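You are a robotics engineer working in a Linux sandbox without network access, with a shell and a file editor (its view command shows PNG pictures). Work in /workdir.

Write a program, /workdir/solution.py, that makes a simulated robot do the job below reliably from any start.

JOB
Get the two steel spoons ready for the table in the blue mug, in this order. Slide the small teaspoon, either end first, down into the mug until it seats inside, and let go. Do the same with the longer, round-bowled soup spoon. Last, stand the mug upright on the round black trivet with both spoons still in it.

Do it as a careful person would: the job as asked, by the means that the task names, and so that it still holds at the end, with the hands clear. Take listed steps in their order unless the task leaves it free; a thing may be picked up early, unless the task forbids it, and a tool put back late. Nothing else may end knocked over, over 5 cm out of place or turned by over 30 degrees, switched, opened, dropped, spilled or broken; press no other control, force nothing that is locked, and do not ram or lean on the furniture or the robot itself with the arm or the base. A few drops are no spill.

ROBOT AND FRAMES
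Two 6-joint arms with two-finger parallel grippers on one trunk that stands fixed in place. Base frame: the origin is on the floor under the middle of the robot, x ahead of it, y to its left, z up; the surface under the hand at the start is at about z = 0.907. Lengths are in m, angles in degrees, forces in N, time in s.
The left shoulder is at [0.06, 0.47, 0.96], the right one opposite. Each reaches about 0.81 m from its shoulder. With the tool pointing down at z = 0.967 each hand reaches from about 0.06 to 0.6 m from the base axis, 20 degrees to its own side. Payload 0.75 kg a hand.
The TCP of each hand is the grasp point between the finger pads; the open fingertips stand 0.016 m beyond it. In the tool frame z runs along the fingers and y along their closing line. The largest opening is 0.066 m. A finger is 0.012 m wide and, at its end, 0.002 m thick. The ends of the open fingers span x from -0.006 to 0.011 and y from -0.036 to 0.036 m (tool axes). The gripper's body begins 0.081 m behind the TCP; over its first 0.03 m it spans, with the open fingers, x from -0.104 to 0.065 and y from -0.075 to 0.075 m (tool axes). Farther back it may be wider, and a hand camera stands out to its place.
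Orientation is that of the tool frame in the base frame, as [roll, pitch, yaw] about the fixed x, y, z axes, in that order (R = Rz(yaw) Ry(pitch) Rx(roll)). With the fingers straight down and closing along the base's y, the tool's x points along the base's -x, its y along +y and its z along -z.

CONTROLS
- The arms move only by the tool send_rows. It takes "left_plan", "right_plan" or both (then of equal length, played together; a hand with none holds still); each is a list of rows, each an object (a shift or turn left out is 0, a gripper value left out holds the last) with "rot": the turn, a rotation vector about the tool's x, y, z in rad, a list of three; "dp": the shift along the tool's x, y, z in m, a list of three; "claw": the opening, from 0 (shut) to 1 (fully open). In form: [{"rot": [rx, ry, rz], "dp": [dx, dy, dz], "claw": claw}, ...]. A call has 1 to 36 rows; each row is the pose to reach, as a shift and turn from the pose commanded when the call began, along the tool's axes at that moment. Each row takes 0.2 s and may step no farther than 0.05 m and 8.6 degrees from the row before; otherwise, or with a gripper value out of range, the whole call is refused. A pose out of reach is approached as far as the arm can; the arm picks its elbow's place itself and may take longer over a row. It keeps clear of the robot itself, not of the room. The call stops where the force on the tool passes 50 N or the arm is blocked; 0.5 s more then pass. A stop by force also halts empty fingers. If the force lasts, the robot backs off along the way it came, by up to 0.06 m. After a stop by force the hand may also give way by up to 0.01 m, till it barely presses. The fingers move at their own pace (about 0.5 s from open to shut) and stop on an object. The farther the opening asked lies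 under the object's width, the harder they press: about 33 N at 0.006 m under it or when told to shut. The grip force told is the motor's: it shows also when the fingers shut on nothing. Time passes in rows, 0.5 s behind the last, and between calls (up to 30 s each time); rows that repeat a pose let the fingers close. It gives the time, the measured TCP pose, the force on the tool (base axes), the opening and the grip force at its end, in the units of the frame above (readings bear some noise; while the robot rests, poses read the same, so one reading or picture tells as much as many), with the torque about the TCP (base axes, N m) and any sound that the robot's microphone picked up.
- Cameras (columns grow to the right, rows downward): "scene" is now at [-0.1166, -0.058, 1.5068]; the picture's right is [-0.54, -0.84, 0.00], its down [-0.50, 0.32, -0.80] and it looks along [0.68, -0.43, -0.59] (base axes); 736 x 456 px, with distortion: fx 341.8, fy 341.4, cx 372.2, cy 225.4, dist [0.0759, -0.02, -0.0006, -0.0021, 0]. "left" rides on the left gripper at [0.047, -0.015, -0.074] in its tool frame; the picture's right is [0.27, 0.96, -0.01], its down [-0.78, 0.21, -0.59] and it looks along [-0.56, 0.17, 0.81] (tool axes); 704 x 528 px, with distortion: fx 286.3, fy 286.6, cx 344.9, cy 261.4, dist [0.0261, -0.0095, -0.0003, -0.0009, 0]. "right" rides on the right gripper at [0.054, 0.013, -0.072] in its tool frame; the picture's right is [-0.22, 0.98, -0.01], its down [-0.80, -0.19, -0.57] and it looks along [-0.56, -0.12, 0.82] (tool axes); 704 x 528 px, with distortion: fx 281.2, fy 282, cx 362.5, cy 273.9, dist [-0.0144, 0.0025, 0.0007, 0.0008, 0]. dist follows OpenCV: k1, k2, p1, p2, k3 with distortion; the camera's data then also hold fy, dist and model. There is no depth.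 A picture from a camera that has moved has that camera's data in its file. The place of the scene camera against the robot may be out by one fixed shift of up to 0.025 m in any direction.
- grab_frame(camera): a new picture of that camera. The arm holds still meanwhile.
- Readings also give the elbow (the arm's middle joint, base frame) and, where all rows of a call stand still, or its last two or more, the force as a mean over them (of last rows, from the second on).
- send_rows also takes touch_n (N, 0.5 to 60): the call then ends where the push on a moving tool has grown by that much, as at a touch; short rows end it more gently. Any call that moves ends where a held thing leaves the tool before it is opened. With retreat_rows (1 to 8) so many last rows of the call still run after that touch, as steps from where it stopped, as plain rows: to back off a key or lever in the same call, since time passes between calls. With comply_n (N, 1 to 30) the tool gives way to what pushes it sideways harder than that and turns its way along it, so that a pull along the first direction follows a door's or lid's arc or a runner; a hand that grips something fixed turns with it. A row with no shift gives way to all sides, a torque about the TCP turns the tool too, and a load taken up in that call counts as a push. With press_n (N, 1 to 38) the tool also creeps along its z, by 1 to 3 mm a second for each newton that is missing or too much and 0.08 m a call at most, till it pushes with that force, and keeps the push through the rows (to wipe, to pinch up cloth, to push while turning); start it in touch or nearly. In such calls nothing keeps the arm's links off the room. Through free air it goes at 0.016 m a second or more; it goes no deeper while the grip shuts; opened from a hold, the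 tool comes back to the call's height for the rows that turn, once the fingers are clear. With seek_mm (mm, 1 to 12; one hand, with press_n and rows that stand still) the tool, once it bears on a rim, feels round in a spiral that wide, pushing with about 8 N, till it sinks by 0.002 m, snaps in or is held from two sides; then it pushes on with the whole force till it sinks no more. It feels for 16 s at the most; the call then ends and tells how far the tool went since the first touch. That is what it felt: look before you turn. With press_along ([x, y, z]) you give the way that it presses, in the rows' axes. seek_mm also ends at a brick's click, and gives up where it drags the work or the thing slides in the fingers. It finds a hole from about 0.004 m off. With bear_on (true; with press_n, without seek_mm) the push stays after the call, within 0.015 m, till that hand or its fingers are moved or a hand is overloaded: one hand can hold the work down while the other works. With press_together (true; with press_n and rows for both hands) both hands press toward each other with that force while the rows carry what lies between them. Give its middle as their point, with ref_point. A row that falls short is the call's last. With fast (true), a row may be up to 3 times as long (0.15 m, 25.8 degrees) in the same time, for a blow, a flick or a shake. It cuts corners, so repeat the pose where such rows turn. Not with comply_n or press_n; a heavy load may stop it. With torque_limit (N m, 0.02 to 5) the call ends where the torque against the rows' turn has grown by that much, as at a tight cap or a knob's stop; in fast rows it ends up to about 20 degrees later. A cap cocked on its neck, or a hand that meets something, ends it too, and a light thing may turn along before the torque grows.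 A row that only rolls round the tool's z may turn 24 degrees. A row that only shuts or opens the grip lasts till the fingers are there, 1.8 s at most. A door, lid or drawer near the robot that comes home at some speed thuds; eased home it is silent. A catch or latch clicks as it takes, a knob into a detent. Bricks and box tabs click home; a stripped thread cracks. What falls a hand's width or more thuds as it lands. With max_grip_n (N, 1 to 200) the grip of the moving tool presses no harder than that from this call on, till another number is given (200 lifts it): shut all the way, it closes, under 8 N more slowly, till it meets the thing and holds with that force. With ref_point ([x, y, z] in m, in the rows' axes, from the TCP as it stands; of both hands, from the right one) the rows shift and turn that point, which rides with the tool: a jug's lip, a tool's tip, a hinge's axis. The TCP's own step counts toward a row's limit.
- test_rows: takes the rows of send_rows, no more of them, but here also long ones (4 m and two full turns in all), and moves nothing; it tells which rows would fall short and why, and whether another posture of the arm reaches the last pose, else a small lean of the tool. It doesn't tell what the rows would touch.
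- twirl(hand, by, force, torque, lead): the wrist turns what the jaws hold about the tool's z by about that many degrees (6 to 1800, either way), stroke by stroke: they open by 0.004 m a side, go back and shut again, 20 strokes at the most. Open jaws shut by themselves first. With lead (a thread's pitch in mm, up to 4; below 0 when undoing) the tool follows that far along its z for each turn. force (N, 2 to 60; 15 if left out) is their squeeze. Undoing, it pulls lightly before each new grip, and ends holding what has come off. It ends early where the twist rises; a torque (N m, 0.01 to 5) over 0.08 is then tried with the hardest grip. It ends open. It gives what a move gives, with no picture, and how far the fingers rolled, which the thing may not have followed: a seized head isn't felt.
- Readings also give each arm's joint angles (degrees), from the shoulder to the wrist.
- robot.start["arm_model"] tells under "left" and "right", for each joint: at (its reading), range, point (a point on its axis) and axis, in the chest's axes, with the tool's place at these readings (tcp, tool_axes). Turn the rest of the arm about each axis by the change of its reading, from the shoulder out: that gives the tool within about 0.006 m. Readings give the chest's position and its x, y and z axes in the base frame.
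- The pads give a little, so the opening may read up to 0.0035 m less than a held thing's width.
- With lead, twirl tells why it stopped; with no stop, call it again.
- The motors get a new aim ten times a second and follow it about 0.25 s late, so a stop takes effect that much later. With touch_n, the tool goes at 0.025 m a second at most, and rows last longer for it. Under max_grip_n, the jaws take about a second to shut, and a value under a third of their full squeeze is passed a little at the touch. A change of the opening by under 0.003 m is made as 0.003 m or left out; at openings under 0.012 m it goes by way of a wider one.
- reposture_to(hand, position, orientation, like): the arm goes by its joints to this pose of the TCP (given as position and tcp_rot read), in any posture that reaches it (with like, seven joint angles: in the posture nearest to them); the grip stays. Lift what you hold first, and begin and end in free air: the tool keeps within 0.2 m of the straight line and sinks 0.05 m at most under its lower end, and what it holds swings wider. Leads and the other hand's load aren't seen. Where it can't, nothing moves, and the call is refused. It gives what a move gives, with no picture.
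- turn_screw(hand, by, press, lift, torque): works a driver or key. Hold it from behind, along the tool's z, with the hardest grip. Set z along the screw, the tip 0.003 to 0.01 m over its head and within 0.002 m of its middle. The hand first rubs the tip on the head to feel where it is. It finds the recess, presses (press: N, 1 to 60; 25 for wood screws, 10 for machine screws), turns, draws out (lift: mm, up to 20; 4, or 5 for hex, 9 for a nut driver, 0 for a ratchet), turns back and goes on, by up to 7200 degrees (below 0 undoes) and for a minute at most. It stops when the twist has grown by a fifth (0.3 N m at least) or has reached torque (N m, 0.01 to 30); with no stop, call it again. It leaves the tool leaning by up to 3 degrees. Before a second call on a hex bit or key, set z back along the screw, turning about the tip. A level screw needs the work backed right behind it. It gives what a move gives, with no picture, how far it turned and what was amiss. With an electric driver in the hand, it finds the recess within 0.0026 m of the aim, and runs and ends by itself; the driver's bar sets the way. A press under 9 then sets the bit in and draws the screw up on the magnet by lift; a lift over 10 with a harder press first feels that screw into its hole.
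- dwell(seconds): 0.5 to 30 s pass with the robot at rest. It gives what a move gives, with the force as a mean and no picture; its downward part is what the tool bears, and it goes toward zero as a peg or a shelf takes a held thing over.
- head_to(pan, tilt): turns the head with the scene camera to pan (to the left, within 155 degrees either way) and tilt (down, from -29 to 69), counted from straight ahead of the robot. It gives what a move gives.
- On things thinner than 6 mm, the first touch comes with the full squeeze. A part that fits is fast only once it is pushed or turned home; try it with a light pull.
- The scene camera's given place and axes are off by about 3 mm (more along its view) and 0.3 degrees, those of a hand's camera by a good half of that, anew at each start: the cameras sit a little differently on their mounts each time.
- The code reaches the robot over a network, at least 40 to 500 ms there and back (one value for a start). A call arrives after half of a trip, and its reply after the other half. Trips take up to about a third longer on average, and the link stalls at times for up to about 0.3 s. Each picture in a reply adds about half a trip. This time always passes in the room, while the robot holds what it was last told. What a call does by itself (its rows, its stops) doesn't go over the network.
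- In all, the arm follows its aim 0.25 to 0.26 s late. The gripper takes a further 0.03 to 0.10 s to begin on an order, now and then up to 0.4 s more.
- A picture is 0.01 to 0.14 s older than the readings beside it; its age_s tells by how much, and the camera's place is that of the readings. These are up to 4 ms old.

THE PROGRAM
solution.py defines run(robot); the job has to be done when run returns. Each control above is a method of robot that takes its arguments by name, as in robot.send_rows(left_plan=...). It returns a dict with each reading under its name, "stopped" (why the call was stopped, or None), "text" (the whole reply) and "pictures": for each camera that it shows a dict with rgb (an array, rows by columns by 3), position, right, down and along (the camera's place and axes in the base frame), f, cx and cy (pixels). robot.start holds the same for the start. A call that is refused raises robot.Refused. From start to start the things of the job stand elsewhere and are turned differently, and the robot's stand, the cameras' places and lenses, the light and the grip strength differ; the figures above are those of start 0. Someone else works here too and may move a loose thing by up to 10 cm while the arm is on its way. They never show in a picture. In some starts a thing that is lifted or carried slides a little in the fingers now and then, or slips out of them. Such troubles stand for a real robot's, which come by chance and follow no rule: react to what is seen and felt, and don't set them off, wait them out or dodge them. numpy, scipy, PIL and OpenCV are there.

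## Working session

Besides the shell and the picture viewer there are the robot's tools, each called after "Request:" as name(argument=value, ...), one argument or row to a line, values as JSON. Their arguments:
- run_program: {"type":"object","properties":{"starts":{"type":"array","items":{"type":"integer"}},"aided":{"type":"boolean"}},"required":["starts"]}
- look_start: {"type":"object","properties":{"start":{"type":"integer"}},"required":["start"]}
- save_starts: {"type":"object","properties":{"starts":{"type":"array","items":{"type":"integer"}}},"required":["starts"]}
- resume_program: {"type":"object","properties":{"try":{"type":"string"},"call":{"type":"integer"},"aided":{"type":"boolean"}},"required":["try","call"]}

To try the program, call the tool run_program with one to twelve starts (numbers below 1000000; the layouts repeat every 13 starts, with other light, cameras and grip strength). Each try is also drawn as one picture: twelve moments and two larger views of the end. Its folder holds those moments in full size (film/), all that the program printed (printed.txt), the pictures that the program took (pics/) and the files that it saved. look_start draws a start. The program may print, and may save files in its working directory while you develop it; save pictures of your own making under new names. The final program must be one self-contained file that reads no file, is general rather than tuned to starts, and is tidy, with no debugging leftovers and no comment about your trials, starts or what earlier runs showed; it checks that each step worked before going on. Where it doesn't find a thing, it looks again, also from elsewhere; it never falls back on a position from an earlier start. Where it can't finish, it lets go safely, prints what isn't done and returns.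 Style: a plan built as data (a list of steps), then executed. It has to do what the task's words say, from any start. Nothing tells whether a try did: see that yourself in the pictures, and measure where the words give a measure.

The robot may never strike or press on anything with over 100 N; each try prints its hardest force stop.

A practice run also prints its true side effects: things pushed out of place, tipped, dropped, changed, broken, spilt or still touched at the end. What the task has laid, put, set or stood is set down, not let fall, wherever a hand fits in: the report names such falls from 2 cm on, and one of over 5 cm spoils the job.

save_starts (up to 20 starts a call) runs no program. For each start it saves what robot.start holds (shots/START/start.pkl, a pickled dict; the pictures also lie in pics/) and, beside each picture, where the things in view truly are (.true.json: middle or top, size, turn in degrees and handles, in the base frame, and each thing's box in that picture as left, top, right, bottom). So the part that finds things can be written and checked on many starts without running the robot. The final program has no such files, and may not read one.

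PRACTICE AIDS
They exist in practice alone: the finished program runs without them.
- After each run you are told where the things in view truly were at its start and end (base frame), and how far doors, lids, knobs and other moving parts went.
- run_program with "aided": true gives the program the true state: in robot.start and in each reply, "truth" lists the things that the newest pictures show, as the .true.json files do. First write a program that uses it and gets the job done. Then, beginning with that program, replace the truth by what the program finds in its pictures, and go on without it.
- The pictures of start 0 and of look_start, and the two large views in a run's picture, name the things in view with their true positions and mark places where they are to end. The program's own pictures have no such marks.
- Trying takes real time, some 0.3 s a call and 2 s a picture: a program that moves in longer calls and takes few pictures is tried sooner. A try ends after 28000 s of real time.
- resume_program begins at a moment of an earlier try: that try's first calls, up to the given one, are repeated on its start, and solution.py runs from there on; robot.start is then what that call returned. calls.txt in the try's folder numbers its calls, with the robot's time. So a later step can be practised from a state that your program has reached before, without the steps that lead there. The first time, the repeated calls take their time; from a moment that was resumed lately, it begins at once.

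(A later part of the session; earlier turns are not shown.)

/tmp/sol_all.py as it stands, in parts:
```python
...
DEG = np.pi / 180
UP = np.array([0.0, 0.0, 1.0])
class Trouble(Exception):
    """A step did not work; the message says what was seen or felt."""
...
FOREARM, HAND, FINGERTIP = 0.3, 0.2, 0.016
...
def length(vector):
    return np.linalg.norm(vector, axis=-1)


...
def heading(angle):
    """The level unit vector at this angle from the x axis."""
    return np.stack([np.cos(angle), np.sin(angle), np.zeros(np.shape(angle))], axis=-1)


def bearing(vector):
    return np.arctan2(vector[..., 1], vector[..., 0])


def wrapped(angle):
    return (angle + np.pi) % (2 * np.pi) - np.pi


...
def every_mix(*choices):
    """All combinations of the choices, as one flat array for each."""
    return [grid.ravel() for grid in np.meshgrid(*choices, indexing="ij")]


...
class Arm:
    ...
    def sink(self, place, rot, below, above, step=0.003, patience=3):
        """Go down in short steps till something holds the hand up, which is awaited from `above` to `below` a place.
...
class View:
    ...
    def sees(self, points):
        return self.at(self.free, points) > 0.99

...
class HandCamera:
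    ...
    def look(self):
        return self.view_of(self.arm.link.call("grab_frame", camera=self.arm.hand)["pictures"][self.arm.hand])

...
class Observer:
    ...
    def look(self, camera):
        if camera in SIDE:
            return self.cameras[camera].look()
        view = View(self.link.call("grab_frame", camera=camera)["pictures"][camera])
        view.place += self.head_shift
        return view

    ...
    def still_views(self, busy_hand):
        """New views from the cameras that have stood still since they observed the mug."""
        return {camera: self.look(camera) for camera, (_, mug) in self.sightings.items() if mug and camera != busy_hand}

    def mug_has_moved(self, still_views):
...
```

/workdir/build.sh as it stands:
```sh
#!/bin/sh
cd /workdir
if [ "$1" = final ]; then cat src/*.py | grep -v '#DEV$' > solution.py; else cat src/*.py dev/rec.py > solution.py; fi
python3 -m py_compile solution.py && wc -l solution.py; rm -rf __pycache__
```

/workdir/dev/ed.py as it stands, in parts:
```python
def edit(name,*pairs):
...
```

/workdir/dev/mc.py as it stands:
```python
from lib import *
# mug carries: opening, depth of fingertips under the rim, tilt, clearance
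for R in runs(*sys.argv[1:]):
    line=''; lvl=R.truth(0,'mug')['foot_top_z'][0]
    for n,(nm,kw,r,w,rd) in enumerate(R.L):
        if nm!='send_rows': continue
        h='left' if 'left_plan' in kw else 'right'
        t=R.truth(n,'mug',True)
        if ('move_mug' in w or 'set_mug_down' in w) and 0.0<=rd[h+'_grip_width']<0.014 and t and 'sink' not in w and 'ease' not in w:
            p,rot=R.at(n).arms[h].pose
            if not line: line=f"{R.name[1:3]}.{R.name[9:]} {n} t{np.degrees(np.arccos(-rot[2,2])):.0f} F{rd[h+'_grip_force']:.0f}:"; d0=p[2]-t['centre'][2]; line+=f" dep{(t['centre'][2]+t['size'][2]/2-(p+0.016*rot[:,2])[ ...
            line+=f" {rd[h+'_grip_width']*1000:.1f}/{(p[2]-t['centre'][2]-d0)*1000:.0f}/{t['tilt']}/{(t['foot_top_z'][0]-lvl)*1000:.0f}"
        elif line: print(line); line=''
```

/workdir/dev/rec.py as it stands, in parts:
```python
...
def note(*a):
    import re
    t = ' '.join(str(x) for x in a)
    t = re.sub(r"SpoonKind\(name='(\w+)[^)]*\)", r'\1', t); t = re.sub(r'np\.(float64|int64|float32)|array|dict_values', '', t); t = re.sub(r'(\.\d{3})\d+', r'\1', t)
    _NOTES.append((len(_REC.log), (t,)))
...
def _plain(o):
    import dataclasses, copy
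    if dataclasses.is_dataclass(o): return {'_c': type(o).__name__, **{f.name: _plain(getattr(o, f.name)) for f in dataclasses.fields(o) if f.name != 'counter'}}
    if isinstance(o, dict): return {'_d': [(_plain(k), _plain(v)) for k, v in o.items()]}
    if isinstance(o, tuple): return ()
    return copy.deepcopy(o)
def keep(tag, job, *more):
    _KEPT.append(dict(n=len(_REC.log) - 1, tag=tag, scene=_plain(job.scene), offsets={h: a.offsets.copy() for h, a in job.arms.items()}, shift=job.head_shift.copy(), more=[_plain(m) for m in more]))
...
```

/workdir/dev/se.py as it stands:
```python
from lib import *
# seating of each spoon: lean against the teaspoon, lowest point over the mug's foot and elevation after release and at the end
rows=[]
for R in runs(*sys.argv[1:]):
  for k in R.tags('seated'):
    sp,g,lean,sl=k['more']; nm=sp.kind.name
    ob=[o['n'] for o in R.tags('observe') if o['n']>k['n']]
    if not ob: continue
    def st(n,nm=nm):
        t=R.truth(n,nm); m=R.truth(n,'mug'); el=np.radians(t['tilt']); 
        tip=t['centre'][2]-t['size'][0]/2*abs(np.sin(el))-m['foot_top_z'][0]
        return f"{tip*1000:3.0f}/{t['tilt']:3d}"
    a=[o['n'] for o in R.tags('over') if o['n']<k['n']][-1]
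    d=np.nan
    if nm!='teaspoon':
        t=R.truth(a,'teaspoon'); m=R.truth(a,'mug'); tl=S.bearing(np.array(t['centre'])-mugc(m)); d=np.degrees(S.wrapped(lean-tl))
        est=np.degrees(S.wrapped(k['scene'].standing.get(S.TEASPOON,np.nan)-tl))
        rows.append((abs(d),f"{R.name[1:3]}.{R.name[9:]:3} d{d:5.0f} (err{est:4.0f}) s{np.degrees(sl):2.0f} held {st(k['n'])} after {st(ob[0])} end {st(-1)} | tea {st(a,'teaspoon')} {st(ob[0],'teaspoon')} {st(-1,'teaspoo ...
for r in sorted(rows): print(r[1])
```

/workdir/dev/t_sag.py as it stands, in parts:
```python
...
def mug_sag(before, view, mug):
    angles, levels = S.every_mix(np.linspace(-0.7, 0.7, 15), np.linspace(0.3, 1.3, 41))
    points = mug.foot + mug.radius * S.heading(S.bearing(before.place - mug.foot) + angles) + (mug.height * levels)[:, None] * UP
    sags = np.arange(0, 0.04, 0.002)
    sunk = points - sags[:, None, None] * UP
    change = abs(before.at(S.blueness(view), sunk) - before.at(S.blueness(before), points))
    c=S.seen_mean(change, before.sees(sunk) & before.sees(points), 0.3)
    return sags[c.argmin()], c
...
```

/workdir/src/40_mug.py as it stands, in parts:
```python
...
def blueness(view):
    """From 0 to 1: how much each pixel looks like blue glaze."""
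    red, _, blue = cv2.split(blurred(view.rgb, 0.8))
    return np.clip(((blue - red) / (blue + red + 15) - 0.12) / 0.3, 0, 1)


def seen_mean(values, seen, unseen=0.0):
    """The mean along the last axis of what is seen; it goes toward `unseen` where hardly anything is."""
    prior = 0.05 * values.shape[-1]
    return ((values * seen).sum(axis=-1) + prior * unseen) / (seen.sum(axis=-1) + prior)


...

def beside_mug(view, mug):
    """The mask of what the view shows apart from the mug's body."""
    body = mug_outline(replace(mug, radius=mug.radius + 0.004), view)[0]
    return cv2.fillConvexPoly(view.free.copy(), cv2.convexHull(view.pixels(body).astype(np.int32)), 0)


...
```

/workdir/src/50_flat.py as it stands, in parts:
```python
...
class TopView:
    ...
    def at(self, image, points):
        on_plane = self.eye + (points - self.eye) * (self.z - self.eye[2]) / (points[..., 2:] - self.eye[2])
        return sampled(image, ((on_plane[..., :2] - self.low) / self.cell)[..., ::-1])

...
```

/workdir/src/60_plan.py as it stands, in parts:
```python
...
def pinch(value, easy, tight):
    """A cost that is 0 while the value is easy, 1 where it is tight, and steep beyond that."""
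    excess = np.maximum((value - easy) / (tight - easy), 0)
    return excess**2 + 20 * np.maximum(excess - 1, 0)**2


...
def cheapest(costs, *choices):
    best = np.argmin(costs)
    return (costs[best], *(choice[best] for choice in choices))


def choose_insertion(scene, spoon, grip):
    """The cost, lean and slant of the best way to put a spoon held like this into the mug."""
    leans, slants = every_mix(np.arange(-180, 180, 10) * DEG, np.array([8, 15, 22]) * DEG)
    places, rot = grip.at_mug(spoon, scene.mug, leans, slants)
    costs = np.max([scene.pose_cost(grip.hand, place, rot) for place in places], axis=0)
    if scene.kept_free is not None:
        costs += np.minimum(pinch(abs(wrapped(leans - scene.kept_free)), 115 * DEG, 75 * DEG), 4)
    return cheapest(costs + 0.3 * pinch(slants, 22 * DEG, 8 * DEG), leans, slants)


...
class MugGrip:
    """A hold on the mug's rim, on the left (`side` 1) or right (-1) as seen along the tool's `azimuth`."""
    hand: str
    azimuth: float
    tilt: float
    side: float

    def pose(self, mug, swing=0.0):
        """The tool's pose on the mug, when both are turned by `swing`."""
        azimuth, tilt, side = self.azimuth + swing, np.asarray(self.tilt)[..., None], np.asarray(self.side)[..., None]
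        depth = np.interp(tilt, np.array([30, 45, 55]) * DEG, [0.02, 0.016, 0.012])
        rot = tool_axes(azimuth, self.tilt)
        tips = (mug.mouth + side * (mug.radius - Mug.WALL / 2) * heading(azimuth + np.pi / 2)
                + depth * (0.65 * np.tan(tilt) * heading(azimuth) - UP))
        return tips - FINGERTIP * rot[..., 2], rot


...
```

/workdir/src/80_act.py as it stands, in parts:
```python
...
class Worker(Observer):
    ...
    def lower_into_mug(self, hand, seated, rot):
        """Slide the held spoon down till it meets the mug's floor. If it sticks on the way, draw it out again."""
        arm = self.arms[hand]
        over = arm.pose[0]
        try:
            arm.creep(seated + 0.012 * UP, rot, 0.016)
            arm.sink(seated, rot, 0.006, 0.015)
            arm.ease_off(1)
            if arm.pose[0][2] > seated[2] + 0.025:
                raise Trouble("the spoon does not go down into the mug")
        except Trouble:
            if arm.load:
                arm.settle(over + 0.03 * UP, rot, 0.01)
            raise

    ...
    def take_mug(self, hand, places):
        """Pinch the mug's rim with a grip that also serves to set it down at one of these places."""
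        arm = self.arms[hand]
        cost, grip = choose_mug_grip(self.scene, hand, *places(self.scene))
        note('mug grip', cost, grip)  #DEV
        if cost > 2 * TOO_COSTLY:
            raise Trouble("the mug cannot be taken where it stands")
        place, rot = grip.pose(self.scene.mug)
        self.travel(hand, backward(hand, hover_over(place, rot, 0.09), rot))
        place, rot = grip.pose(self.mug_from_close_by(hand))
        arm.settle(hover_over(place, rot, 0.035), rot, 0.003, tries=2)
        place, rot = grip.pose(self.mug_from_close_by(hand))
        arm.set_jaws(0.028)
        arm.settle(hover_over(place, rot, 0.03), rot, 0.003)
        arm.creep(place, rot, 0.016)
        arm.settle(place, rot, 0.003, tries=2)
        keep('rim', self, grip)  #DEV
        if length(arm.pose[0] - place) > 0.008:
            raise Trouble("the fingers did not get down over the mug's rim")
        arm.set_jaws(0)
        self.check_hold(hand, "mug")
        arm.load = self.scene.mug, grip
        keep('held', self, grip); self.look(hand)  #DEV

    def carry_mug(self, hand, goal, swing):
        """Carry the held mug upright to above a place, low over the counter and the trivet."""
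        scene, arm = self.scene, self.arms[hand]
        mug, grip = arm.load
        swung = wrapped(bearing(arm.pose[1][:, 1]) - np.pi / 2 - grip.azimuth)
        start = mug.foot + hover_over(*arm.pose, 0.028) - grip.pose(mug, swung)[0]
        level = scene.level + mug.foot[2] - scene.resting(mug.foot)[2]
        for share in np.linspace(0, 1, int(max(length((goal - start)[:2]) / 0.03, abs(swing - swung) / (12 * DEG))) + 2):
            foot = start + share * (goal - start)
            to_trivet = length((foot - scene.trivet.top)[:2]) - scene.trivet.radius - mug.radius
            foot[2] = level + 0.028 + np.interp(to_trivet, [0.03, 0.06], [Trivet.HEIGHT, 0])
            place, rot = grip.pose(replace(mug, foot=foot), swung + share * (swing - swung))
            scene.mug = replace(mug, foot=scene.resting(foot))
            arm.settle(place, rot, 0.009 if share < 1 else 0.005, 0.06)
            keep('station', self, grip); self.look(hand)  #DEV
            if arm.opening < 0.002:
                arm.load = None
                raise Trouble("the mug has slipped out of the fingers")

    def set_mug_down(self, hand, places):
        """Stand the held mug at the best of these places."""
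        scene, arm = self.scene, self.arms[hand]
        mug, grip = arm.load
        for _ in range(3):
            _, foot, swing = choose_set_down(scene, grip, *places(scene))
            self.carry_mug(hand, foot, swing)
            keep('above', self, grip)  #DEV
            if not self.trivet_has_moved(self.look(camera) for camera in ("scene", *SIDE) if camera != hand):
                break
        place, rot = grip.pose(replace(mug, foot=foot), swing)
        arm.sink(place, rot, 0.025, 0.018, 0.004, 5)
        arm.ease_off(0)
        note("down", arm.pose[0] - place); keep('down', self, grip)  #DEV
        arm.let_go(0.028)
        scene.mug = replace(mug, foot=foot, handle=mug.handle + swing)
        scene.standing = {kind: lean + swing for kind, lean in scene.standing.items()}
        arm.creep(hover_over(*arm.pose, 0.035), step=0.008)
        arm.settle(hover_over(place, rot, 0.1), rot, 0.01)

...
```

```bash
cd /workdir; rm -rf old/src_021; cp -r src old/src_021; cd dev; cat ed.py; python3 - <<'E'
from ed import edit
edit('60_plan.py',
'''    """The cost, lean and slant of the best way to put a spoon held like this into the mug."""
''','''    """The cost, lean and slant of the best way to put a spoon held like this into the mug, beside any that is in it."""
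''',
'''    return cheapest(costs + 0.3 * pinch(slants, 22 * DEG, 8 * DEG), leans, slants)
''','''    for taken in scene.standing.values():
        costs += np.minimum(pinch(abs(wrapped(leans - taken)), 60 * DEG, 30 * DEG), 1.5)
    return cheapest(costs + 0.3 * pinch(slants, 22 * DEG, 8 * DEG), leans, slants)
''',
'''    """A hold on the mug's rim, on the left (`side` 1) or right (-1) as seen along the tool's `azimuth`."""
    hand: str
    azimuth: float
    tilt: float
    side: float
''','''    """A hold on the mug's rim, on the left (`side` 1) or right (-1) as seen along the tool's `azimuth`.

    `sag` is how far the mug has slid down in the fingers since the hand's camera took `first_view` of it.
    """
    hand: str
    azimuth: float
    tilt: float
    side: float
    sag: float = 0.0
    first_view: View = None
''',
'''        return tips - FINGERTIP * rot[..., 2], rot
''','''        return tips - FINGERTIP * rot[..., 2] + self.sag * UP, rot
''')
edit('40_mug.py',
'''def beside_mug(view, mug):''','''def mug_sag(before, now, mug):
    """How far the held mug has slid down in the fingers between two views of that hand's camera."""
    angles, levels = every_mix(np.linspace(-0.7, 0.7, 15), np.linspace(0.3, 1.3, 41))
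    wall = mug.foot + mug.radius * heading(bearing(before.place - mug.foot) + angles) + (mug.height * levels)[:, None] * UP
    sags = np.arange(0, 0.032, 0.002)
    sunk = wall - sags[:, None, None] * UP
    change = abs(before.at(blueness(now), sunk) - before.at(blueness(before), wall))
    return sags[seen_mean(change, before.sees(sunk) & before.sees(wall), 0.3).argmin()]


def beside_mug(view, mug):''')
edit('80_act.py',
'''        """Slide the held spoon down till it meets the mug's floor. If it sticks on the way, draw it out again."""
        arm = self.arms[hand]
        over = arm.pose[0]
''','''        """Slide the held spoon down till it meets the mug's floor.

        A spoon that sticks on the way either holds the hand up or shoves the mug aside. Then it is drawn out again.
        """
        arm, mug = self.arms[hand], self.scene.mug
        over, stood = arm.pose[0], mug.foot
''',
'''            if arm.pose[0][2] > seated[2] + 0.025:
''','''            self.mug_has_moved(self.still_views(hand))
            if arm.pose[0][2] - seated[2] + 1.4 * length(mug.foot - stood) > 0.025:
''',
'''        arm.load = self.scene.mug, grip
        keep('held', self, grip); self.look(hand)  #DEV
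''','''        arm.load = self.scene.mug, replace(grip, first_view=self.look(hand))
''',
'''            keep('station', self, grip); self.look(hand)  #DEV
            if arm.opening < 0.002:
                arm.load = None
                raise Trouble("the mug has slipped out of the fingers")
''','''            if arm.opening < 0.002:
                arm.load = None
                raise Trouble("the mug has slipped out of the fingers")
            grip.sag = mug_sag(grip.first_view, self.look(hand), mug)
            note('sag', grip.sag) if grip.sag > 0.005 else None  #DEV
''',
'''        arm.sink(place, rot, 0.025, 0.018, 0.004, 5)
''','''        arm.sink(place, rot, 0.025 + grip.sag, 0.018, 0.004, 5)
''')
E
sed -i "s/if f.name != 'counter'}}/if f.name not in ('counter', 'first_view')}}/" rec.py; grep -n "first_view" rec.py | cut -c1-60; sed -n '1,/^def new_gleam/p' ../src/50_flat.py
```

```text
def edit(name,*pairs):
    p='/workdir/src/'+name; s=open(p).read()
    for a,b in zip(pairs[::2],pairs[1::2]):
        if isinstance(a,tuple):
            assert s.count(a[0])==1,(s.count(a[0]),a[0]); i=s.index(a[0]); j=s.index(a[1],i+1) if a[1] else len(s); s=s[:i]+b+s[j:]
        else:
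            assert s.count(a)==1,(s.count(a),a); s=s.replace(a,b)
    open(p,'w').write(s)
32:    if dataclasses.is_dataclass(o): return {'_c': type(o)
# ---------------------------------------------------------------------------------------------- finding flat things

class TopView:
    """A view redrawn from straight above on a level plane, as the logarithm of its brightness."""

    def __init__(self, view, low, high, cell, z):
        self.eye, self.low, self.cell, self.z = view.place, low, cell, z
        self.points = level_grid(low, high, cell, z)
        self.grain = max(view.pixel_size(self.points.mean(axis=(0, 1))), cell)
        self.seen = view.sees(self.points).astype(np.float32)
        self.light = np.log(view.at(blurred(view.grey, 0.5), self.points) + 8)

    def at(self, image, points):
        on_plane = self.eye + (points - self.eye) * (self.z - self.eye[2]) / (points[..., 2:] - self.eye[2])
        return sampled(image, ((on_plane[..., :2] - self.low) / self.cell)[..., ::-1])

    def smoothed(self, image, weight, width):
        return blurred(image * weight, width / self.cell) / (blurred(weight, width / self.cell) + 1e-6)

    def gleam(self):
        """From 0 to 1: how much brighter each spot is than the counter around it."""
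        even = np.where(self.seen > 0, self.smoothed(self.light, self.seen, 0.004), 9).astype(np.float32)
        floor = cv2.morphologyEx(even, cv2.MORPH_OPEN, disc(0.033 / self.cell))
        counter = self.smoothed(self.light, self.seen * (even < floor + 0.3), 0.015)
        excess = ((np.exp(self.light - np.maximum(counter, floor)) - 1.1) * self.seen).astype(np.float32)
        return np.clip(excess / np.clip(0.7 * cv2.dilate(excess, disc(2 * self.grain / self.cell)), 0.5, 2), 0, 1)


def peaks(score, spacing, count):
    """Indices of the highest local maxima of a map."""
    rows, columns = np.nonzero((score == ndimage.maximum_filter(score, spacing)) & (score > 0))
    order = np.argsort(-score[rows, columns])[:count]
    return rows[order], columns[order]


def climbed(score, start, steps, rounds=20):
    """The parameters near `start` with the highest score, by a narrowing random search. `score` takes many at once."""
    chance = np.random.default_rng(0)
    best, top = np.array(start, float), -np.inf
    for shrink in np.geomspace(1, 0.08, rounds):
        trials = np.vstack([best, best + shrink * np.array(steps) * chance.standard_normal((60, len(best)))])
        scores = score(trials)
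        best, top = trials[scores.argmax()], scores.max()
    return best, top


@dataclass(frozen=True)
class SpoonKind:
    """A spoon's usual length, and its bowl's length and width as shares of that. Face down, it is still the same kind."""
    name: str
    usual_length: float
    bowl_length: float
    bowl_width: float
    face_down: bool = field(default=False, compare=False)

    def rise(self, back):
        """Height of the lying spoon's edge `back` from its tip, both as shares of its length."""
        along_handle = (back - self.bowl_length) / (1 - self.bowl_length)
        face_up = np.interp(along_handle, [0, 0.12, 0.3, 0.55, 0.8], [0.076, 0.095, 0.076, 0.043, 0.006])
        return np.maximum(0.08 + 0.068 * back - face_up, 0.025) if self.face_down else face_up

    def bowl(self, grown=0.0):
        """Points round the bowl, `grown` out from its edge, as (back, aside) in shares of the length."""
        angle = np.linspace(0.55, 2 * np.pi - 0.55, 20)
        return np.column_stack([self.bowl_length / 2 + (self.bowl_length / 2 + grown) * np.cos(angle),
                                (self.bowl_width / 2 + grown) * np.sin(angle)])

    def handle(self, side, grown=0.0):
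        """Points along the handle: `side` is 0 in its middle and -1 or 1 on its edges."""
        back = np.linspace(self.bowl_length + 0.06, 0.96, 21)
        return np.column_stack([back, side * (np.interp(back, [0.48, 0.87], [0.018, 0.033]) + grown)])

    def outline(self):
        end = [(0.985, -0.024), (0.997, -0.012), (1, 0), (0.997, 0.012), (0.985, 0.024)]
        return np.vstack([self.bowl(), self.handle(-1), end, self.handle(1)[::-1]])

    def solid(self, shape):
        """Points of a shape from the spot under the tip, with x toward the tip and z up, in shares of the length."""
        back, aside = np.asarray(shape, float).T
        return np.column_stack([-back, aside, self.rise(back)])


TEASPOON = SpoonKind("teaspoon", 0.139, 0.32, 0.205)
SOUP_SPOON = SpoonKind("soup spoon", 0.177, 0.27, 0.257)
SPOONS = (TEASPOON, SOUP_SPOON)


@dataclass
class Spoon:
    """A lying spoon: `tip` is on the surface under the bowl's end, and `yaw` points from the handle to the bowl."""
    kind: SpoonKind
    tip: np.ndarray
    yaw: float
    length: float
    likeness: float = 0.0

    def under(self, back):
        return self.tip - back * heading(self.yaw)

    @property
    def middle(self):
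        return self.under(self.length / 2)

    def coincides(self, other):
        return length(self.middle - other.middle) < 0.05 and abs(np.sin(self.yaw - other.yaw)) < 0.35


class SpoonFinder:
    """Matches the shape of a lying spoon to what gleams on the counter between two corners of a view.

    A pose is the x and y of the bowl's middle, the yaw and the length.
    """

    def __init__(self, view, level, low, high, cell):
        self.view, self.level = view, level
        self.top = TopView(view, low, high, cell, level + 0.009)
        self.gleam = self.top.gleam()
        self.slopes = np.dstack(np.gradient(blurred(np.log(view.grey + 8), 1.5))[::-1])

    def points(self, kind, poses, shape):
        bowls = np.column_stack([poses[:, :2], np.full(len(poses), self.level)])
        return carried(bowls, turn("z", poses[:, 2]), poses[:, 3, None, None] * (kind.solid(shape) + [kind.bowl_length / 2, 0, 0]))

    def likeness(self, kind, poses, slack=0.0):
        """How well spoons at these poses match, to within `slack`; 1 at best."""
        top, margin = self.top, (0.001 + 1.5 * self.top.grain + slack) / kind.usual_length
        inside, outside = cv2.dilate(self.gleam, disc(slack / top.cell)), self.gleam

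        def lit(image, shape, parts=1):
            points = self.points(kind, poses, shape).reshape(len(poses), parts, -1, 3)
            return seen_mean(top.at(image, points), top.at(top.seen, points) > 0.99, 0.4 if image is inside else 0.1)

        stem = (lit(inside, kind.handle(-0.5), 3) + lit(inside, kind.handle(0.5), 3)) / 2 - np.maximum(
            lit(outside, kind.handle(-1, margin), 3), lit(outside, kind.handle(1, margin), 3))
        bowl = (lit(inside, np.vstack([kind.bowl(-0.012), kind.bowl(-0.04)]))
                - lit(outside, np.vstack([kind.bowl(0.6 * margin), kind.bowl(margin + 0.02)])))
        end = (lit(inside, [(1 - margin * k, 0) for k in (0.3, 0.8, 1.5)])
               - lit(outside, [(1 + margin * k, 0) for k in (0.3, 0.8, 1.5)]))
        odd_size = np.maximum(abs(poses[:, 3] / kind.usual_length - 1) - 0.1, 0)
        return (0.35 * stem.mean(axis=1) + 0.35 * bowl[:, 0] + 0.1 * end[:, 0]
                + 0.2 * np.hstack([stem, bowl]).min(axis=1) - 3 * odd_size)

    def sharpness(self, kind, poses):
        """How well the outlines of spoons at these poses follow the picture's edges; 1 at best."""
        pixels = self.view.pixels(self.points(kind, poses, kind.outline()))
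        along, slope = unit(np.gradient(pixels, axis=1)), sampled(self.slopes, pixels)
        inward = slope[..., 0] * along[..., 1] - slope[..., 1] * along[..., 0]
        edge = (np.maximum(inward, -0.3 * inward) - abs((slope * along).sum(axis=-1))) / (length(slope) + 0.04)
        return seen_mean(edge, sampled(self.view.free, pixels) > 0.99)

    def spoon(self, kind, pose, likeness):
        x, y, yaw, size = pose
        return Spoon(kind, np.array([x, y, self.level]) + size * kind.bowl_length / 2 * heading(yaw), wrapped(yaw), size, likeness)

    def fitted(self, kind, pose):
        """The spoon that matches best near a pose; it is taken to lie face down only if that matches clearly better."""
        steps, turned_over = [0.004, 0.004, 0.05, 0.008], replace(kind, face_down=True)
        pose, likeness = climbed(lambda poses: self.likeness(kind, poses), pose, steps)
        if likeness > 0.4:
            other_pose, other_likeness = climbed(lambda poses: self.likeness(turned_over, poses) - 0.05, pose, steps)
            if other_likeness > likeness:
                return self.spoon(turned_over, other_pose, other_likeness)
        return self.spoon(kind, pose, likeness)

    def candidates(self):
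        """Everything that may be a spoon and has bare counter beside its handle."""
        top = self.top
        bare = self.view.at(bare_counter(self.view, self.level), top.points)
        blobs = (top.smoothed(self.gleam, top.seen, 0.011) - top.smoothed(self.gleam, top.seen, 0.028) - 0.05) * top.seen
        bowls = top.points[peaks(blobs * (blurred(bare, 0.04 / top.cell) > 0.25), int(0.02 / top.cell), 40)]
        which, yaws = every_mix(np.arange(len(bowls)), np.arange(120) * 3 * DEG)
        found = []
        for kind in SPOONS if len(bowls) else ():
            poses = np.column_stack([bowls[which, :2], yaws, np.full(len(yaws), kind.usual_length)])
            beside = top.at(bare, self.points(kind, poses, np.vstack([kind.handle(-1, 0.13), kind.handle(1, 0.13)])))
            scores = (self.likeness(kind, poses, 0.005) * (beside.mean(axis=1) > 0.35)).reshape(len(bowls), -1)
            found += [self.fitted(kind, poses[k * 120 + scores[k].argmax()])
                      for k in np.argsort(-scores.max(axis=1))[:4] if scores[k].max() > 0.35]
        return found


def find_spoons(views, level, in_mug, also_seen=()):
    """The lying spoons, by kind, that best explain what the views show and what has just been seen in others.

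    It takes a very good match to find one of the kinds that were put into the mug.
    """
    def worth(spoons):
        if len(spoons) == 2 and spoons[0].coincides(spoons[1]):
            return 0
        return sum(spoon.likeness - (0.78 if spoon.kind in in_mug else 0.45) for spoon in spoons)

    found = [spoon for view in views for spoon in SpoonFinder(view, level, WORK_LOW, WORK_HIGH, 0.0018).candidates()]
    choices = [[None] + [spoon for spoon in [*found, *also_seen] if spoon.kind == kind and spoon.likeness > 0.6] for kind in SPOONS]
    return {spoon.kind: spoon for spoon in max((list(filter(None, pair)) for pair in product(*choices)), key=worth)}


def refit_spoon(view, spoon):
    """The spoon as a view from close by shows it, near where it was known to lie."""
    kind = spoon.kind
    finder = SpoonFinder(view, spoon.tip[2], spoon.middle[:2] - 0.15, spoon.middle[:2] + 0.15, 0.001)
    known = np.r_[spoon.under(spoon.length * kind.bowl_length / 2)[:2], spoon.yaw, spoon.length]

    def score(poses, slack=0.0):
        return ((finder.likeness(kind, poses, slack) + (0 if slack else 2 * finder.sharpness(kind, poses))) / 2
                - 0.01 * (((poses - known) / [0.012, 0.012, 0.1, 1])**2).sum(axis=1))

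    rough, _ = climbed(lambda poses: score(poses, 0.004), known, [0.012, 0.012, 0.1, 0])
    fits = [climbed(score, pose, [0.003, 0.003, 0.03, 0]) for pose in (known, rough, rough + [0, 0, 0.04, 0], rough - [0, 0, 0.04, 0])]
    return finder.spoon(kind, *max(fits, key=lambda fit: fit[1]))


def new_gleam(before, now, mug):
```

```bash
cd /workdir; ./build.sh; cat dev/nt.sh; cat dev/ev.py | head -40
```

```text
1813 solution.py
#!/bin/sh
sed -E 's/Spoon\(kind=//g; s/radius=[^,]*, height=[^,]*, //; s/[()]//g; s/  +/ /g; s/likeness/lk/g; s/length/L/g' /workdir/runs/$1/notes.txt | cut -c1-${2:-210}
"""moves of things that the hand did not make, and slips in the hand"""
from lib import *
def spoonname(R,n):
    nm=None
    for l in open(R.dir+'/notes.txt'):
        a=l.split(' ',2)
        if a[0].isdigit() and int(a[0])<=n and a[1]=='STEP': nm='teaspoon' if 'teaspoon' in a[2] else 'soup spoon' if 'soup' in a[2] else None
    return nm
def events(R):
    last={}; out=[]
    for n,(nm,kw,r,w,rd) in enumerate(R.L):
        R.at(n); poses={h:a.pose for h,a in R.arms.items()}
        for t in r.get('truth') or []:
            c=np.array(t['centre']); held=None
            for h,(p,rot) in poses.items():
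                if 0.0012<rd[h+'_grip_width']<0.016 and np.linalg.norm(c-p)<0.1 and (('move_mug' in w or 'set_mug_down' in w)==(t['name']=='mug')) and t['name']!='trivet' and not (t['name']!='mug' and t['tilt']>40 and t['name']!=spoonname(R,n)): held=h
            loc=(c-poses[held][0])@poses[held][1] if held else None
            if t['name'] in last:
                c0,h0,l0,t0,n0=last[t['name']]
                if held and h0==held:
                    if np.linalg.norm(loc-l0)>0.006 and np.linalg.norm(c-c0)>0.002: out.append(f"{n} {w.split('/')[-3:][0]}: {t['name']} slid {((loc-l0)*1000).round()} ")
                elif np.linalg.norm(c-c0)>0.009 and not (t['tilt']>40 and t0['tilt']>40 and 'mug' in w):
                    out.append(f"{n0}-{n} {'/'.join(w.split('/')[-3:-1])}: {t['name']} {'LEFT' if h0 else 'moved'} {((c-c0)*1000).round()} yaw {t0['yaw']:.0f}>{t['yaw']:.0f} tilt {t0['tilt']}>{t['tilt']}")
            last[t['name']]=(c,held,loc,t,n)
        if r.get('stopped'): out.append(f"{n} {'/'.join(w.split('/')[-3:-1])}: {r['stopped'][:70]}")
    return out
if __name__=='__main__':
    for R in runs(*sys.argv[1:]):
        print(R.name); [print('   ',e) for e in events(R)]
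```

Request:
run_program(
  starts=[41,42,43,44,45,46,47,48],
  aided=true,
)

```text
start 41: the program ran to its end; ended at 517 s after 328 calls; force stops 0; side effects: none; picture: runs/028_start41/film.png
truly, at the start (base frame, m): teaspoon middle [0.456, 0.247, 0.918], turned -26.0 degrees; mug middle [0.543, 0.098, 0.96], turned 107.0 degrees; soup spoon middle [0.401, -0.292, 0.92], turned 122.0 degrees; trivet middle [0.584, -0.141, 0.92], turned -87.0 degrees; lid middle [0.639, 0.249, 1.005], turned -32.0 degrees
truly, at the end (base frame, m): teaspoon middle [0.586, -0.152, 0.996], turned 105.0 degrees; mug middle [0.576, -0.127, 0.978], turned 91.0 degrees; soup spoon middle [0.599, -0.139, 1.01], turned -161.0 degrees; trivet middle [0.584, -0.141, 0.92], turned -87.0 degrees
truly, parts that move: dial turns from 0 (shut) to 355 (open) degrees: 0 at the start, 0 to 0 on the way, 0 at the end; top drawer unit drawer slides from 0 (shut) to 488 (open) mm: 0 at the start, 0 to 0 on the way, 0 at the end; second drawer unit drawer slides from 0 (shut) to 488 (open) mm: 0 at the start, 0 to 0 on the way, 0 at the end
With the teaspoon in hand: stopped in row 22 (left hand): the held thing left the tool; the commanded pose is now the measured one
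While trying to seat the teaspoon in the mug: the teaspoon is not in the mug
Both spoons are in the mug, and the mug stands on the trivet.

start 42: the program ran to its end; ended at 554 s after 335 calls; force stops 2, the hardest at 50 N; side effects: none; picture: runs/028_start42/film.png
truly, at the start (base frame, m): teaspoon middle [0.5, 0.267, 0.909], turned 180.0 degrees; mug middle [0.493, 0.09, 0.953], turned 50.0 degrees; soup spoon middle [0.542, -0.234, 0.911], turned -13.0 degrees; trivet middle [0.645, -0.079, 0.912], turned -83.0 degrees; pepper mill middle [0.619, -0.419, 0.992], turned 43.0 degrees; beer bottle cap middle [0.686, 0.133, 1.178], turned -101.0 degrees; beer bottle middle [0.686, 0.133, 1.042], turned -101.0 degrees; juice glass middle [0.689, -0.508, 0.947], turned -134.0 degrees
truly, at the end (base frame, m): teaspoon middle [0.642, -0.085, 0.988], turned 147.0 degrees; mug middle [0.644, -0.077, 0.972], turned 49.0 degrees; soup spoon middle [0.646, -0.077, 1.001], turned -139.0 degrees; trivet middle [0.645, -0.079, 0.912], turned -83.0 degrees
truly, parts that move: dial turns from 0 (shut) to 355 (open) degrees: 0 at the start, 0 to 0 on the way, 0 at the end; top drawer unit drawer slides from 0 (shut) to 492 (open) mm: 0 at the start, 0 to 0 on the way, 0 at the end; second drawer unit drawer slides from 0 (shut) to 492 (open) mm: 0 at the start, 0 to 0 on the way, 0 at the end
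While trying to stand the mug on the trivet: stopped in row 2 (right hand): the force on the tool passed its limit at 50 N (the readings are from after the stop); the commanded pose is now the measured one
Both spoons are in the mug, and the mug stands on the trivet.

start 43: the program ran to its end; ended at 512 s after 337 calls; force stops 0; side effects: none; picture: runs/028_start43/film.png
truly, at the start (base frame, m): teaspoon middle [0.438, 0.152, 0.914], turned -85.0 degrees; mug middle [0.342, -0.096, 0.956], turned -177.0 degrees; soup spoon middle [0.334, -0.38, 0.916], turned 99.0 degrees; trivet middle [0.545, -0.342, 0.917], turned 1.0 degrees; squash bottle cap middle [0.341, -0.625, 1.131], turned -123.0 degrees
truly, at the end (base frame, m): teaspoon middle [0.557, -0.343, 0.99], turned 128.0 degrees; mug middle [0.528, -0.343, 0.975], turned 178.0 degrees; soup spoon middle [0.56, -0.336, 1.002], turned -152.0 degrees; trivet middle [0.545, -0.342, 0.917], turned 1.0 degrees; squash bottle cap middle [0.341, -0.625, 1.131], turned -123.0 degrees; squash bottle middle [0.341, -0.625, 1.021], turned -123.0 degrees
truly, parts that move: dial turns from 0 (shut) to 355 (open) degrees: 0 at the start, 0 to 0 on the way, 0 at the end; top drawer unit drawer slides from 0 (shut) to 506 (open) mm: 0 at the start, 0 to 0 on the way, 0 at the end; second drawer unit drawer slides from 0 (shut) to 506 (open) mm: 0 at the start, 0 to 0 on the way, 0 at the end
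With the teaspoon in hand: stopped in row 14 (left hand): the held thing left the tool; the commanded pose is now the measured one
While trying to seat the teaspoon in the mug: the teaspoon is not in the mug
Both spoons are in the mug, and the mug stands on the trivet.

start 44: the program ran to its end; ended at 599 s after 396 calls; force stops 0; side effects: none; picture: runs/028_start44/film.png
truly, at the start (base frame, m): teaspoon middle [0.658, 0.042, 0.917], turned 80.0 degrees; mug middle [0.478, -0.062, 0.956], turned 179.0 degrees; soup spoon middle [0.391, -0.286, 0.919], turned 145.0 degrees; trivet middle [0.644, -0.231, 0.918], turned 67.0 degrees
truly, at the end (base frame, m): teaspoon middle [0.645, -0.237, 0.994], turned 124.0 degrees; mug middle [0.616, -0.223, 0.974], turned 153.0 degrees; soup spoon middle [0.644, -0.206, 1.008], turned -115.0 degrees; trivet middle [0.644, -0.231, 0.918], turned 67.0 degrees; box grater middle [0.534, -0.544, 1.027], turned 32.0 degrees
truly, parts that move: dial turns from 0 (shut) to 355 (open) degrees: 0 at the start, 0 to 0 on the way, 0 at the end; right crockery cupboard door turns from 0 (shut) to 108 (open) degrees: 0 at the start, 0 to 0 on the way, 0 at the end; top drawer unit drawer slides from 0 (shut) to 504 (open) mm: 0 at the start, 0 to 0 on the way, 0 at the end; second drawer unit drawer slides from 0 (shut) to 504 (open) mm: 0 at the start, 0 to 0 on the way, 0 at the end
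With the teaspoon in hand: stopped in row 11 (left hand): the held thing left the tool; the commanded pose is now the measured one
While trying to seat the teaspoon in the mug: the teaspoon is not in the mug
With the teaspoon in hand: stopped in row 29 (left hand): the held thing left the tool; the commanded pose is now the measured one
While trying to seat the teaspoon in the mug: the teaspoon is not in the mug
While trying to stand the mug on the trivet: stopped in row 4 (right hand): the held thing left the tool; the commanded pose is now the measured one
Both spoons are in the mug, and the mug stands on the trivet.

start 45: the program ran to its end; ended at 436 s after 314 calls; force stops 2, the hardest at 50 N; side effects: none; picture: runs/028_start45/film.png
truly, at the start (base frame, m): teaspoon middle [0.558, 0.144, 0.91], turned -142.0 degrees; mug middle [0.383, 0.115, 0.948], turned 88.0 degrees; soup spoon middle [0.492, -0.194, 0.912], turned 82.0 degrees; trivet middle [0.646, -0.083, 0.912], turned 0.0 degrees
truly, at the end (base frame, m): teaspoon middle [0.649, -0.084, 0.982], turned 165.0 degrees; mug middle [0.636, -0.068, 0.965], turned 98.0 degrees; soup spoon middle [0.628, -0.063, 0.996], turned -68.0 degrees; trivet middle [0.646, -0.083, 0.912], turned 0.0 degrees; lid middle [0.6, 0.346, 0.998], turned 93.0 degrees
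truly, parts that move: dial turns from 0 (shut) to 355 (open) degrees: 0 at the start, 0 to 0 on the way, 0 at the end; top drawer unit drawer slides from 0 (shut) to 486 (open) mm: 0 at the start, 0 to 0 on the way, 0 at the end; left crockery cupboard door turns from 0 (shut) to 108 (open) degrees: 0 at the start, 0 to 0 on the way, 0 at the end; second drawer unit drawer slides from 0 (shut) to 486 (open) mm: 0 at the start, 0 to 0 on the way, 0 at the end
While trying to lay the teaspoon ready to hand: the teaspoon is no longer where it was
While trying to stand the mug on the trivet: stopped in row 1 (right hand): the force on the tool passed its limit at 50 N (the readings are from after the stop); the commanded pose is now the measured one
Both spoons are in the mug, and the mug stands on the trivet.

start 46: the program ran to its end; ended at 393 s after 288 calls; force stops 0; side effects: none; picture: runs/028_start46/film.png
truly, at the start (base frame, m): teaspoon middle [0.466, 0.247, 0.924], turned 145.0 degrees; mug middle [0.437, -0.056, 0.969], turned 40.0 degrees; soup spoon middle [0.43, -0.272, 0.926], turned 91.0 degrees; trivet middle [0.649, -0.102, 0.927], turned 85.0 degrees; juice glass middle [0.602, -0.593, 0.956], turned -60.0 degrees; top drawer unit drawer middle [0.538, -0.417, 0.786], slid to 0.0 (shut 0.0, open 0.492)
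truly, at the end (base frame, m): teaspoon middle [0.645, -0.112, 1.003], turned 112.0 degrees; mug middle [0.65, -0.094, 0.988], turned 55.0 degrees; soup spoon middle [0.653, -0.096, 1.017], turned -137.0 degrees; trivet middle [0.649, -0.102, 0.927], turned 85.0 degrees
truly, parts that move: top drawer unit drawer slides from 0 (shut) to 492 (open) mm: 0 at the start, 0 to 0 on the way, 0 at the end; left crockery cupboard door turns from 0 (shut) to 108 (open) degrees: 0 at the start, 0 to 0 on the way, 0 at the end; dial turns from 0 (shut) to 355 (open) degrees: 0 at the start, 0 to 0 on the way, 0 at the end; second drawer unit drawer slides from 0 (shut) to 492 (open) mm: 0 at the start, 0 to 0 on the way, 0 at the end
Both spoons are in the mug, and the mug stands on the trivet.

start 47: the program ran to its end; ended at 482 s after 306 calls; force stops 0; side effects: none; picture: runs/028_start47/film.png
truly, at the start (base frame, m): teaspoon middle [0.551, 0.129, 0.917], turned 83.0 degrees; mug middle [0.406, 0.001, 0.959], turned -112.0 degrees; soup spoon middle [0.346, -0.188, 0.919], turned 73.0 degrees; trivet middle [0.597, -0.179, 0.919], turned -79.0 degrees
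truly, at the end (base frame, m): teaspoon middle [0.607, -0.187, 0.993], turned 97.0 degrees; mug middle [0.596, -0.197, 0.977], turned -101.0 degrees; soup spoon middle [0.617, -0.173, 1.006], turned -155.0 degrees; trivet middle [0.597, -0.179, 0.919], turned -79.0 degrees
truly, parts that move: dial turns from 0 (shut) to 355 (open) degrees: 0 at the start, 0 to 0 on the way, 0 at the end; left crockery cupboard door turns from 0 (shut) to 108 (open) degrees: 0 at the start, 0 to 0 on the way, 0 at the end; top drawer unit drawer slides from 0 (shut) to 504 (open) mm: 0 at the start, 0 to 0 on the way, 0 at the end; second drawer unit drawer slides from 0 (shut) to 504 (open) mm: 0 at the start, 0 to 0 on the way, 0 at the end
While trying to seat the teaspoon in the mug: the teaspoon is no longer where it was
Both spoons are in the mug, and the mug stands on the trivet.

start 48: the program ran to its end; ended at 511 s after 325 calls; force stops 0; side effects: none; picture: runs/028_start48/film.png
truly, at the start (base frame, m): teaspoon middle [0.372, 0.072, 0.91], turned -4.0 degrees; mug middle [0.547, 0.081, 0.948], turned 161.0 degrees; soup spoon middle [0.341, -0.113, 0.912], turned 156.0 degrees; trivet middle [0.559, -0.159, 0.911], turned -12.0 degrees
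truly, at the end (base frame, m): teaspoon middle [0.564, -0.149, 0.986], turned 168.0 degrees; mug middle [0.531, -0.153, 0.966], turned 165.0 degrees; soup spoon middle [0.557, -0.131, 1.0], turned -100.0 degrees; trivet middle [0.559, -0.159, 0.911], turned -12.0 degrees
truly, parts that move: dial turns from 0 (shut) to 355 (open) degrees: 0 at the start, 0 to 0 on the way, 0 at the end; top drawer unit drawer slides from 0 (shut) to 492 (open) mm: 0 at the start, 0 to 0 on the way, 0 at the end; right crockery cupboard door turns from 0 (shut) to 108 (open) degrees: 0 at the start, 0 to 0 on the way, 0 at the end; second drawer unit drawer slides from 0 (shut) to 492 (open) mm: 0 at the start, 0 to 0 on the way, 0 at the end
Both spoons are in the mug, and the mug stands on the trivet.
```

```bash
cd /workdir/dev; python3 se.py 028; python3 ev.py 028 | cut -c1-150 | grep -v "slid"; grep -h -B1 "seated" ../runs/028_*/notes.txt | grep watch | cut -c1-100; grep sag ../runs/028_*/notes.txt | cut -c1-80; python3 mc.py 028 | cut -c1-200
```

```text
28.46  d   29 (err -29) s22 held   6/ 63 after   7/ 60 end   6/ 60 | tea   7/ 60   8/ 61   6/ 62
28.45  d   51 (err -19) s22 held   5/ 60 after   5/ 54 end   4/ 55 | tea   6/ 55   5/ 59   6/ 55
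28.43  d   52 (err  -2) s22 held   7/ 62 after   7/ 59 end   6/ 59 | tea   5/ 69   6/ 66   7/ 63
28.48  d   59 (err -13) s22 held   6/ 59 after   5/ 53 end   5/ 53 | tea   6/ 55   6/ 56   6/ 55
28.41  d   64 (err  -2) s15 held   6/ 62 after   6/ 56 end   6/ 56 | tea   6/ 57   6/ 58   6/ 58
28.42  d   81 (err  15) s15 held   6/ 72 after   6/ 59 end   5/ 59 | tea   7/ 60   6/ 65   5/ 65
28.44  d   99 (err   9) s15 held   6/ 64 after   6/ 53 end   6/ 53 | tea   7/ 54   4/ 63   7/ 55
28.47  d  100 (err   4) s 8 held   5/ 66 after   5/ 59 end   5/ 58 | tea  -1/ 80   2/ 73   6/ 61
028_start41
    139-140 carry_spoon/travel: teaspoon LEFT [ 81. -48. -39.] yaw -28>-87 tilt 0>13
    140 carry_spoon/travel: stopped in row 22 (left hand): the held thing left the tool; the comma
028_start42
028_start43
    96-97 carry_spoon/travel: teaspoon LEFT [  25. -175.  -97.] yaw 8>175 tilt 44>18
    97 carry_spoon/travel: stopped in row 14 (left hand): the held thing left the tool; the comma
028_start44
    140-141 carry_spoon/travel: teaspoon LEFT [-11. -25. -39.] yaw 78>68 tilt 18>13
    141 carry_spoon/travel: stopped in row 11 (left hand): the held thing left the tool; the comma
    172-173 carry_spoon/travel: teaspoon LEFT [ 43. -17. -42.] yaw 67>-47 tilt 13>0
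    173 carry_spoon/travel: stopped in row 29 (left hand): the held thing left the tool; the comma
028_start45
028_start46
    273-274 set_mug_down/let_go: mug LEFT [-11.  -4.  -8.] yaw 45>55 tilt 10>0
028_start47
    107-108 lay_down/let_go: teaspoon LEFT [11. -3. -5.] yaw 74>69 tilt 87>18
028_start48
194 watch [([-0.001,  0.001, -0.    ])]
257 watch [([-0.008, -0.001, -0.    ]), ([-0.009, -0.002,  0.    ])]
211 watch [([ 0.002, -0.000,  0.    ]), ([-0.000, -0.001 , -0.    ])]
271 watch [([-0.000, -0.001 , -0.    ]), ([-0.002, -0.000, -0.    ])]
195 watch [([-0.002, -0.001, -0.    ]), ([-0.000,  0.001, -0.    ])]
258 watch [([-0.002, -0.001, -0.    ]), ([-0.001 , -0.001, -0.    ])]
230 watch [([-0.018,  0.009, -0.    ])]
289 watch [([-0.004, -0.013, -0.    ]), ([-0.003, -0.013, -0.    ])]
163 watch [([-0.004 , -0.002, -0.    ])]
226 watch [([-0.004, -0.005, -0.    ]), ([-0.002, -0.004,  0.    ])]
161 watch [([-0.001,  0.001,  0.    ]), ([-0.001,  0.001,  0.    ])]
216 watch [([-0.004, -0.002, -0.    ]), ([-0.003, -0.000, -0.    ])]
175 watch [([-0.005,  0.013, -0.    ]), ([-0.005,  0.013 , -0.    ])]
231 watch [([-0.014, -0.002, -0.    ])]
177 watch [([ 0.    , -0.001,  0.    ])]
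252 watch [([-0.003, -0.005, -0.    ]), ([-0.002, -0.004,  0.    ])]
../runs/028_start41/notes.txt:69 mug grip 1.299 MugGrip(hand='left', azimuth=(-0
../runs/028_start41/notes.txt:270 mug grip 0.762 MugGrip(hand='right', azimuth=(
../runs/028_start42/notes.txt:69 mug grip 0.862 MugGrip(hand='left', azimuth=(-1
../runs/028_start42/notes.txt:284 mug grip 3.232 MugGrip(hand='right', azimuth=(
../runs/028_start43/notes.txt:271 mug grip 0.301 MugGrip(hand='right', azimuth=(
../runs/028_start44/notes.txt:303 mug grip 0.755 MugGrip(hand='right', azimuth=(
../runs/028_start44/notes.txt:325 mug grip 0.753 MugGrip(hand='right', azimuth=(
../runs/028_start44/notes.txt:343 sag 0.006
../runs/028_start44/notes.txt:345 sag 0.006
../runs/028_start44/notes.txt:347 sag 0.006
../runs/028_start45/notes.txt:239 mug grip 3.199 MugGrip(hand='right', azimuth=(
../runs/028_start46/notes.txt:229 mug grip 3.241 MugGrip(hand='right', azimuth=(
../runs/028_start46/notes.txt:243 sag 0.006
../runs/028_start46/notes.txt:245 sag 0.006
../runs/028_start46/notes.txt:247 sag 0.006
../runs/028_start46/notes.txt:249 sag 0.006
../runs/028_start46/notes.txt:251 sag 0.006
../runs/028_start46/notes.txt:253 sag 0.006
../runs/028_start46/notes.txt:255 sag 0.006
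../runs/028_start46/notes.txt:258 sag 0.006
../runs/028_start46/notes.txt:260 sag 0.006
../runs/028_start47/notes.txt:244 mug grip 0.752 MugGrip(hand='right', azimuth=(
../runs/028_start48/notes.txt:69 mug grip 2.333 MugGrip(hand='left', azimuth=(-0
../runs/028_start48/notes.txt:266 mug grip 0.287 MugGrip(hand='right', azimuth=(
28.41 78 t30 F21: dep17 4.5/0/2/0 4.5/1/1/13 4.5/1/2/27 4.5/1/2/32 4.5/1/2/28 4.5/1/2/29 4.5/1/2/30 4.5/1/1/25
28.41 281 t30 F21: dep21 6.0/0/0/0 6.0/1/1/16 6.0/0/0/29 6.0/1/1/31 6.0/1/1/55 6.0/0/1/50 6.0/2/1/43 6.0/1/1/48 6.0/2/1/44 6.0/1/1/43 6.0/1/1/44 6.0/1/1/42 6.0/2/1/43
28.42 80 t20 F21: dep23 4.2/0/1/0 4.2/0/1/13 4.2/0/1/26 4.2/-1/2/37 4.2/-0/2/38 4.2/1/1/30
28.42 294 t45 F21: dep18 7.2/0/0/0 7.2/2/2/5 7.2/2/1/22 7.2/1/1/32 7.2/1/2/45 7.2/1/1/36 7.2/1/1/44 7.2/0/1/41 7.2/0/1/41 7.2/-0/1/41 7.2/0/1/37 7.2/0/2/34 7.2/0/1/34 7.2/-0/2/28 7.2/0/3/17
28.43 282 t19 F22: dep20 4.0/0/1/0 4.0/1/1/24 4.0/1/1/32 4.0/2/2/38 4.0/1/2/31 4.0/2/2/33 4.0/2/2/34 4.0/2/1/38 4.0/2/2/51 4.0/2/2/54 4.0/2/2/53 4.0/2/2/50 4.0/3/1/50 4.0/3/2/50
28.44 314 t31 F26: dep24 6.0/0/1/0 6.0/2/2/13 6.0/2/1/25 0.0/45/0/0
28.44 337 t30 F26: dep31 6.2/0/1/-1 6.2/0/1/23 6.2/-0/2/33 5.5/3/6/39 5.2/2/6/56 5.2/2/6/57 5.2/1/5/51 5.2/1/5/50 5.2/1/5/48 5.2/1/5/47 5.2/1/5/46 5.2/0/5/38 5.2/1/5/45 5.2/1/6/51
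28.45 250 t45 F33: dep17 7.0/0/2/0 5.5/4/6/1 5.5/3/6/23 5.5/2/7/30 5.5/2/7/25 5.5/2/6/28 5.5/2/7/27 5.5/3/6/27 5.5/3/7/40 5.5/2/7/51 5.5/2/6/45 5.5/2/6/45 5.5/2/6/43 5.5/3/6/41 5.5/2/6/33 5.5/3/6/36 5
28.45 285 t42 F33: dep15 5.5/0/4/16
28.46 239 t45 F33: dep18 6.9/0/4/-1 4.6/-0/8/6 4.6/-0/9/21 4.6/-1/10/32 4.6/-1/9/30 4.6/-0/9/45 4.6/-1/9/43 4.6/-1/9/38 4.6/0/9/39 4.6/-1/8/36 4.6/-0/9/39 4.6/-1/10/42
28.47 258 t30 F21: dep24 6.0/0/2/-1 6.0/-1/2/17 6.0/-1/2/32 6.0/-0/3/37 6.0/-0/2/30 6.0/-1/3/36 5.7/-1/2/36 5.7/-1/3/51 5.7/-1/3/56 5.7/-1/3/49 5.7/-2/3/50 5.7/-1/3/50 5.7/-2/3/46
28.48 80 t30 F33: dep25 6.1/0/0/0 6.1/1/2/13 6.1/2/2/28 6.1/2/3/33 6.1/2/2/29 6.1/2/3/30 6.1/2/2/32 6.1/2/3/28 6.1/2/3/30 6.1/3/3/28 6.1/2/3/27
28.48 280 t20 F33: dep21 4.3/0/1/0 4.3/1/1/16 4.3/0/1/33 4.3/0/2/39 4.3/1/1/43 4.3/0/2/58 4.3/1/1/50 4.3/-0/1/50 4.3/1/1/48 4.3/1/1/50 4.3/1/1/49
```

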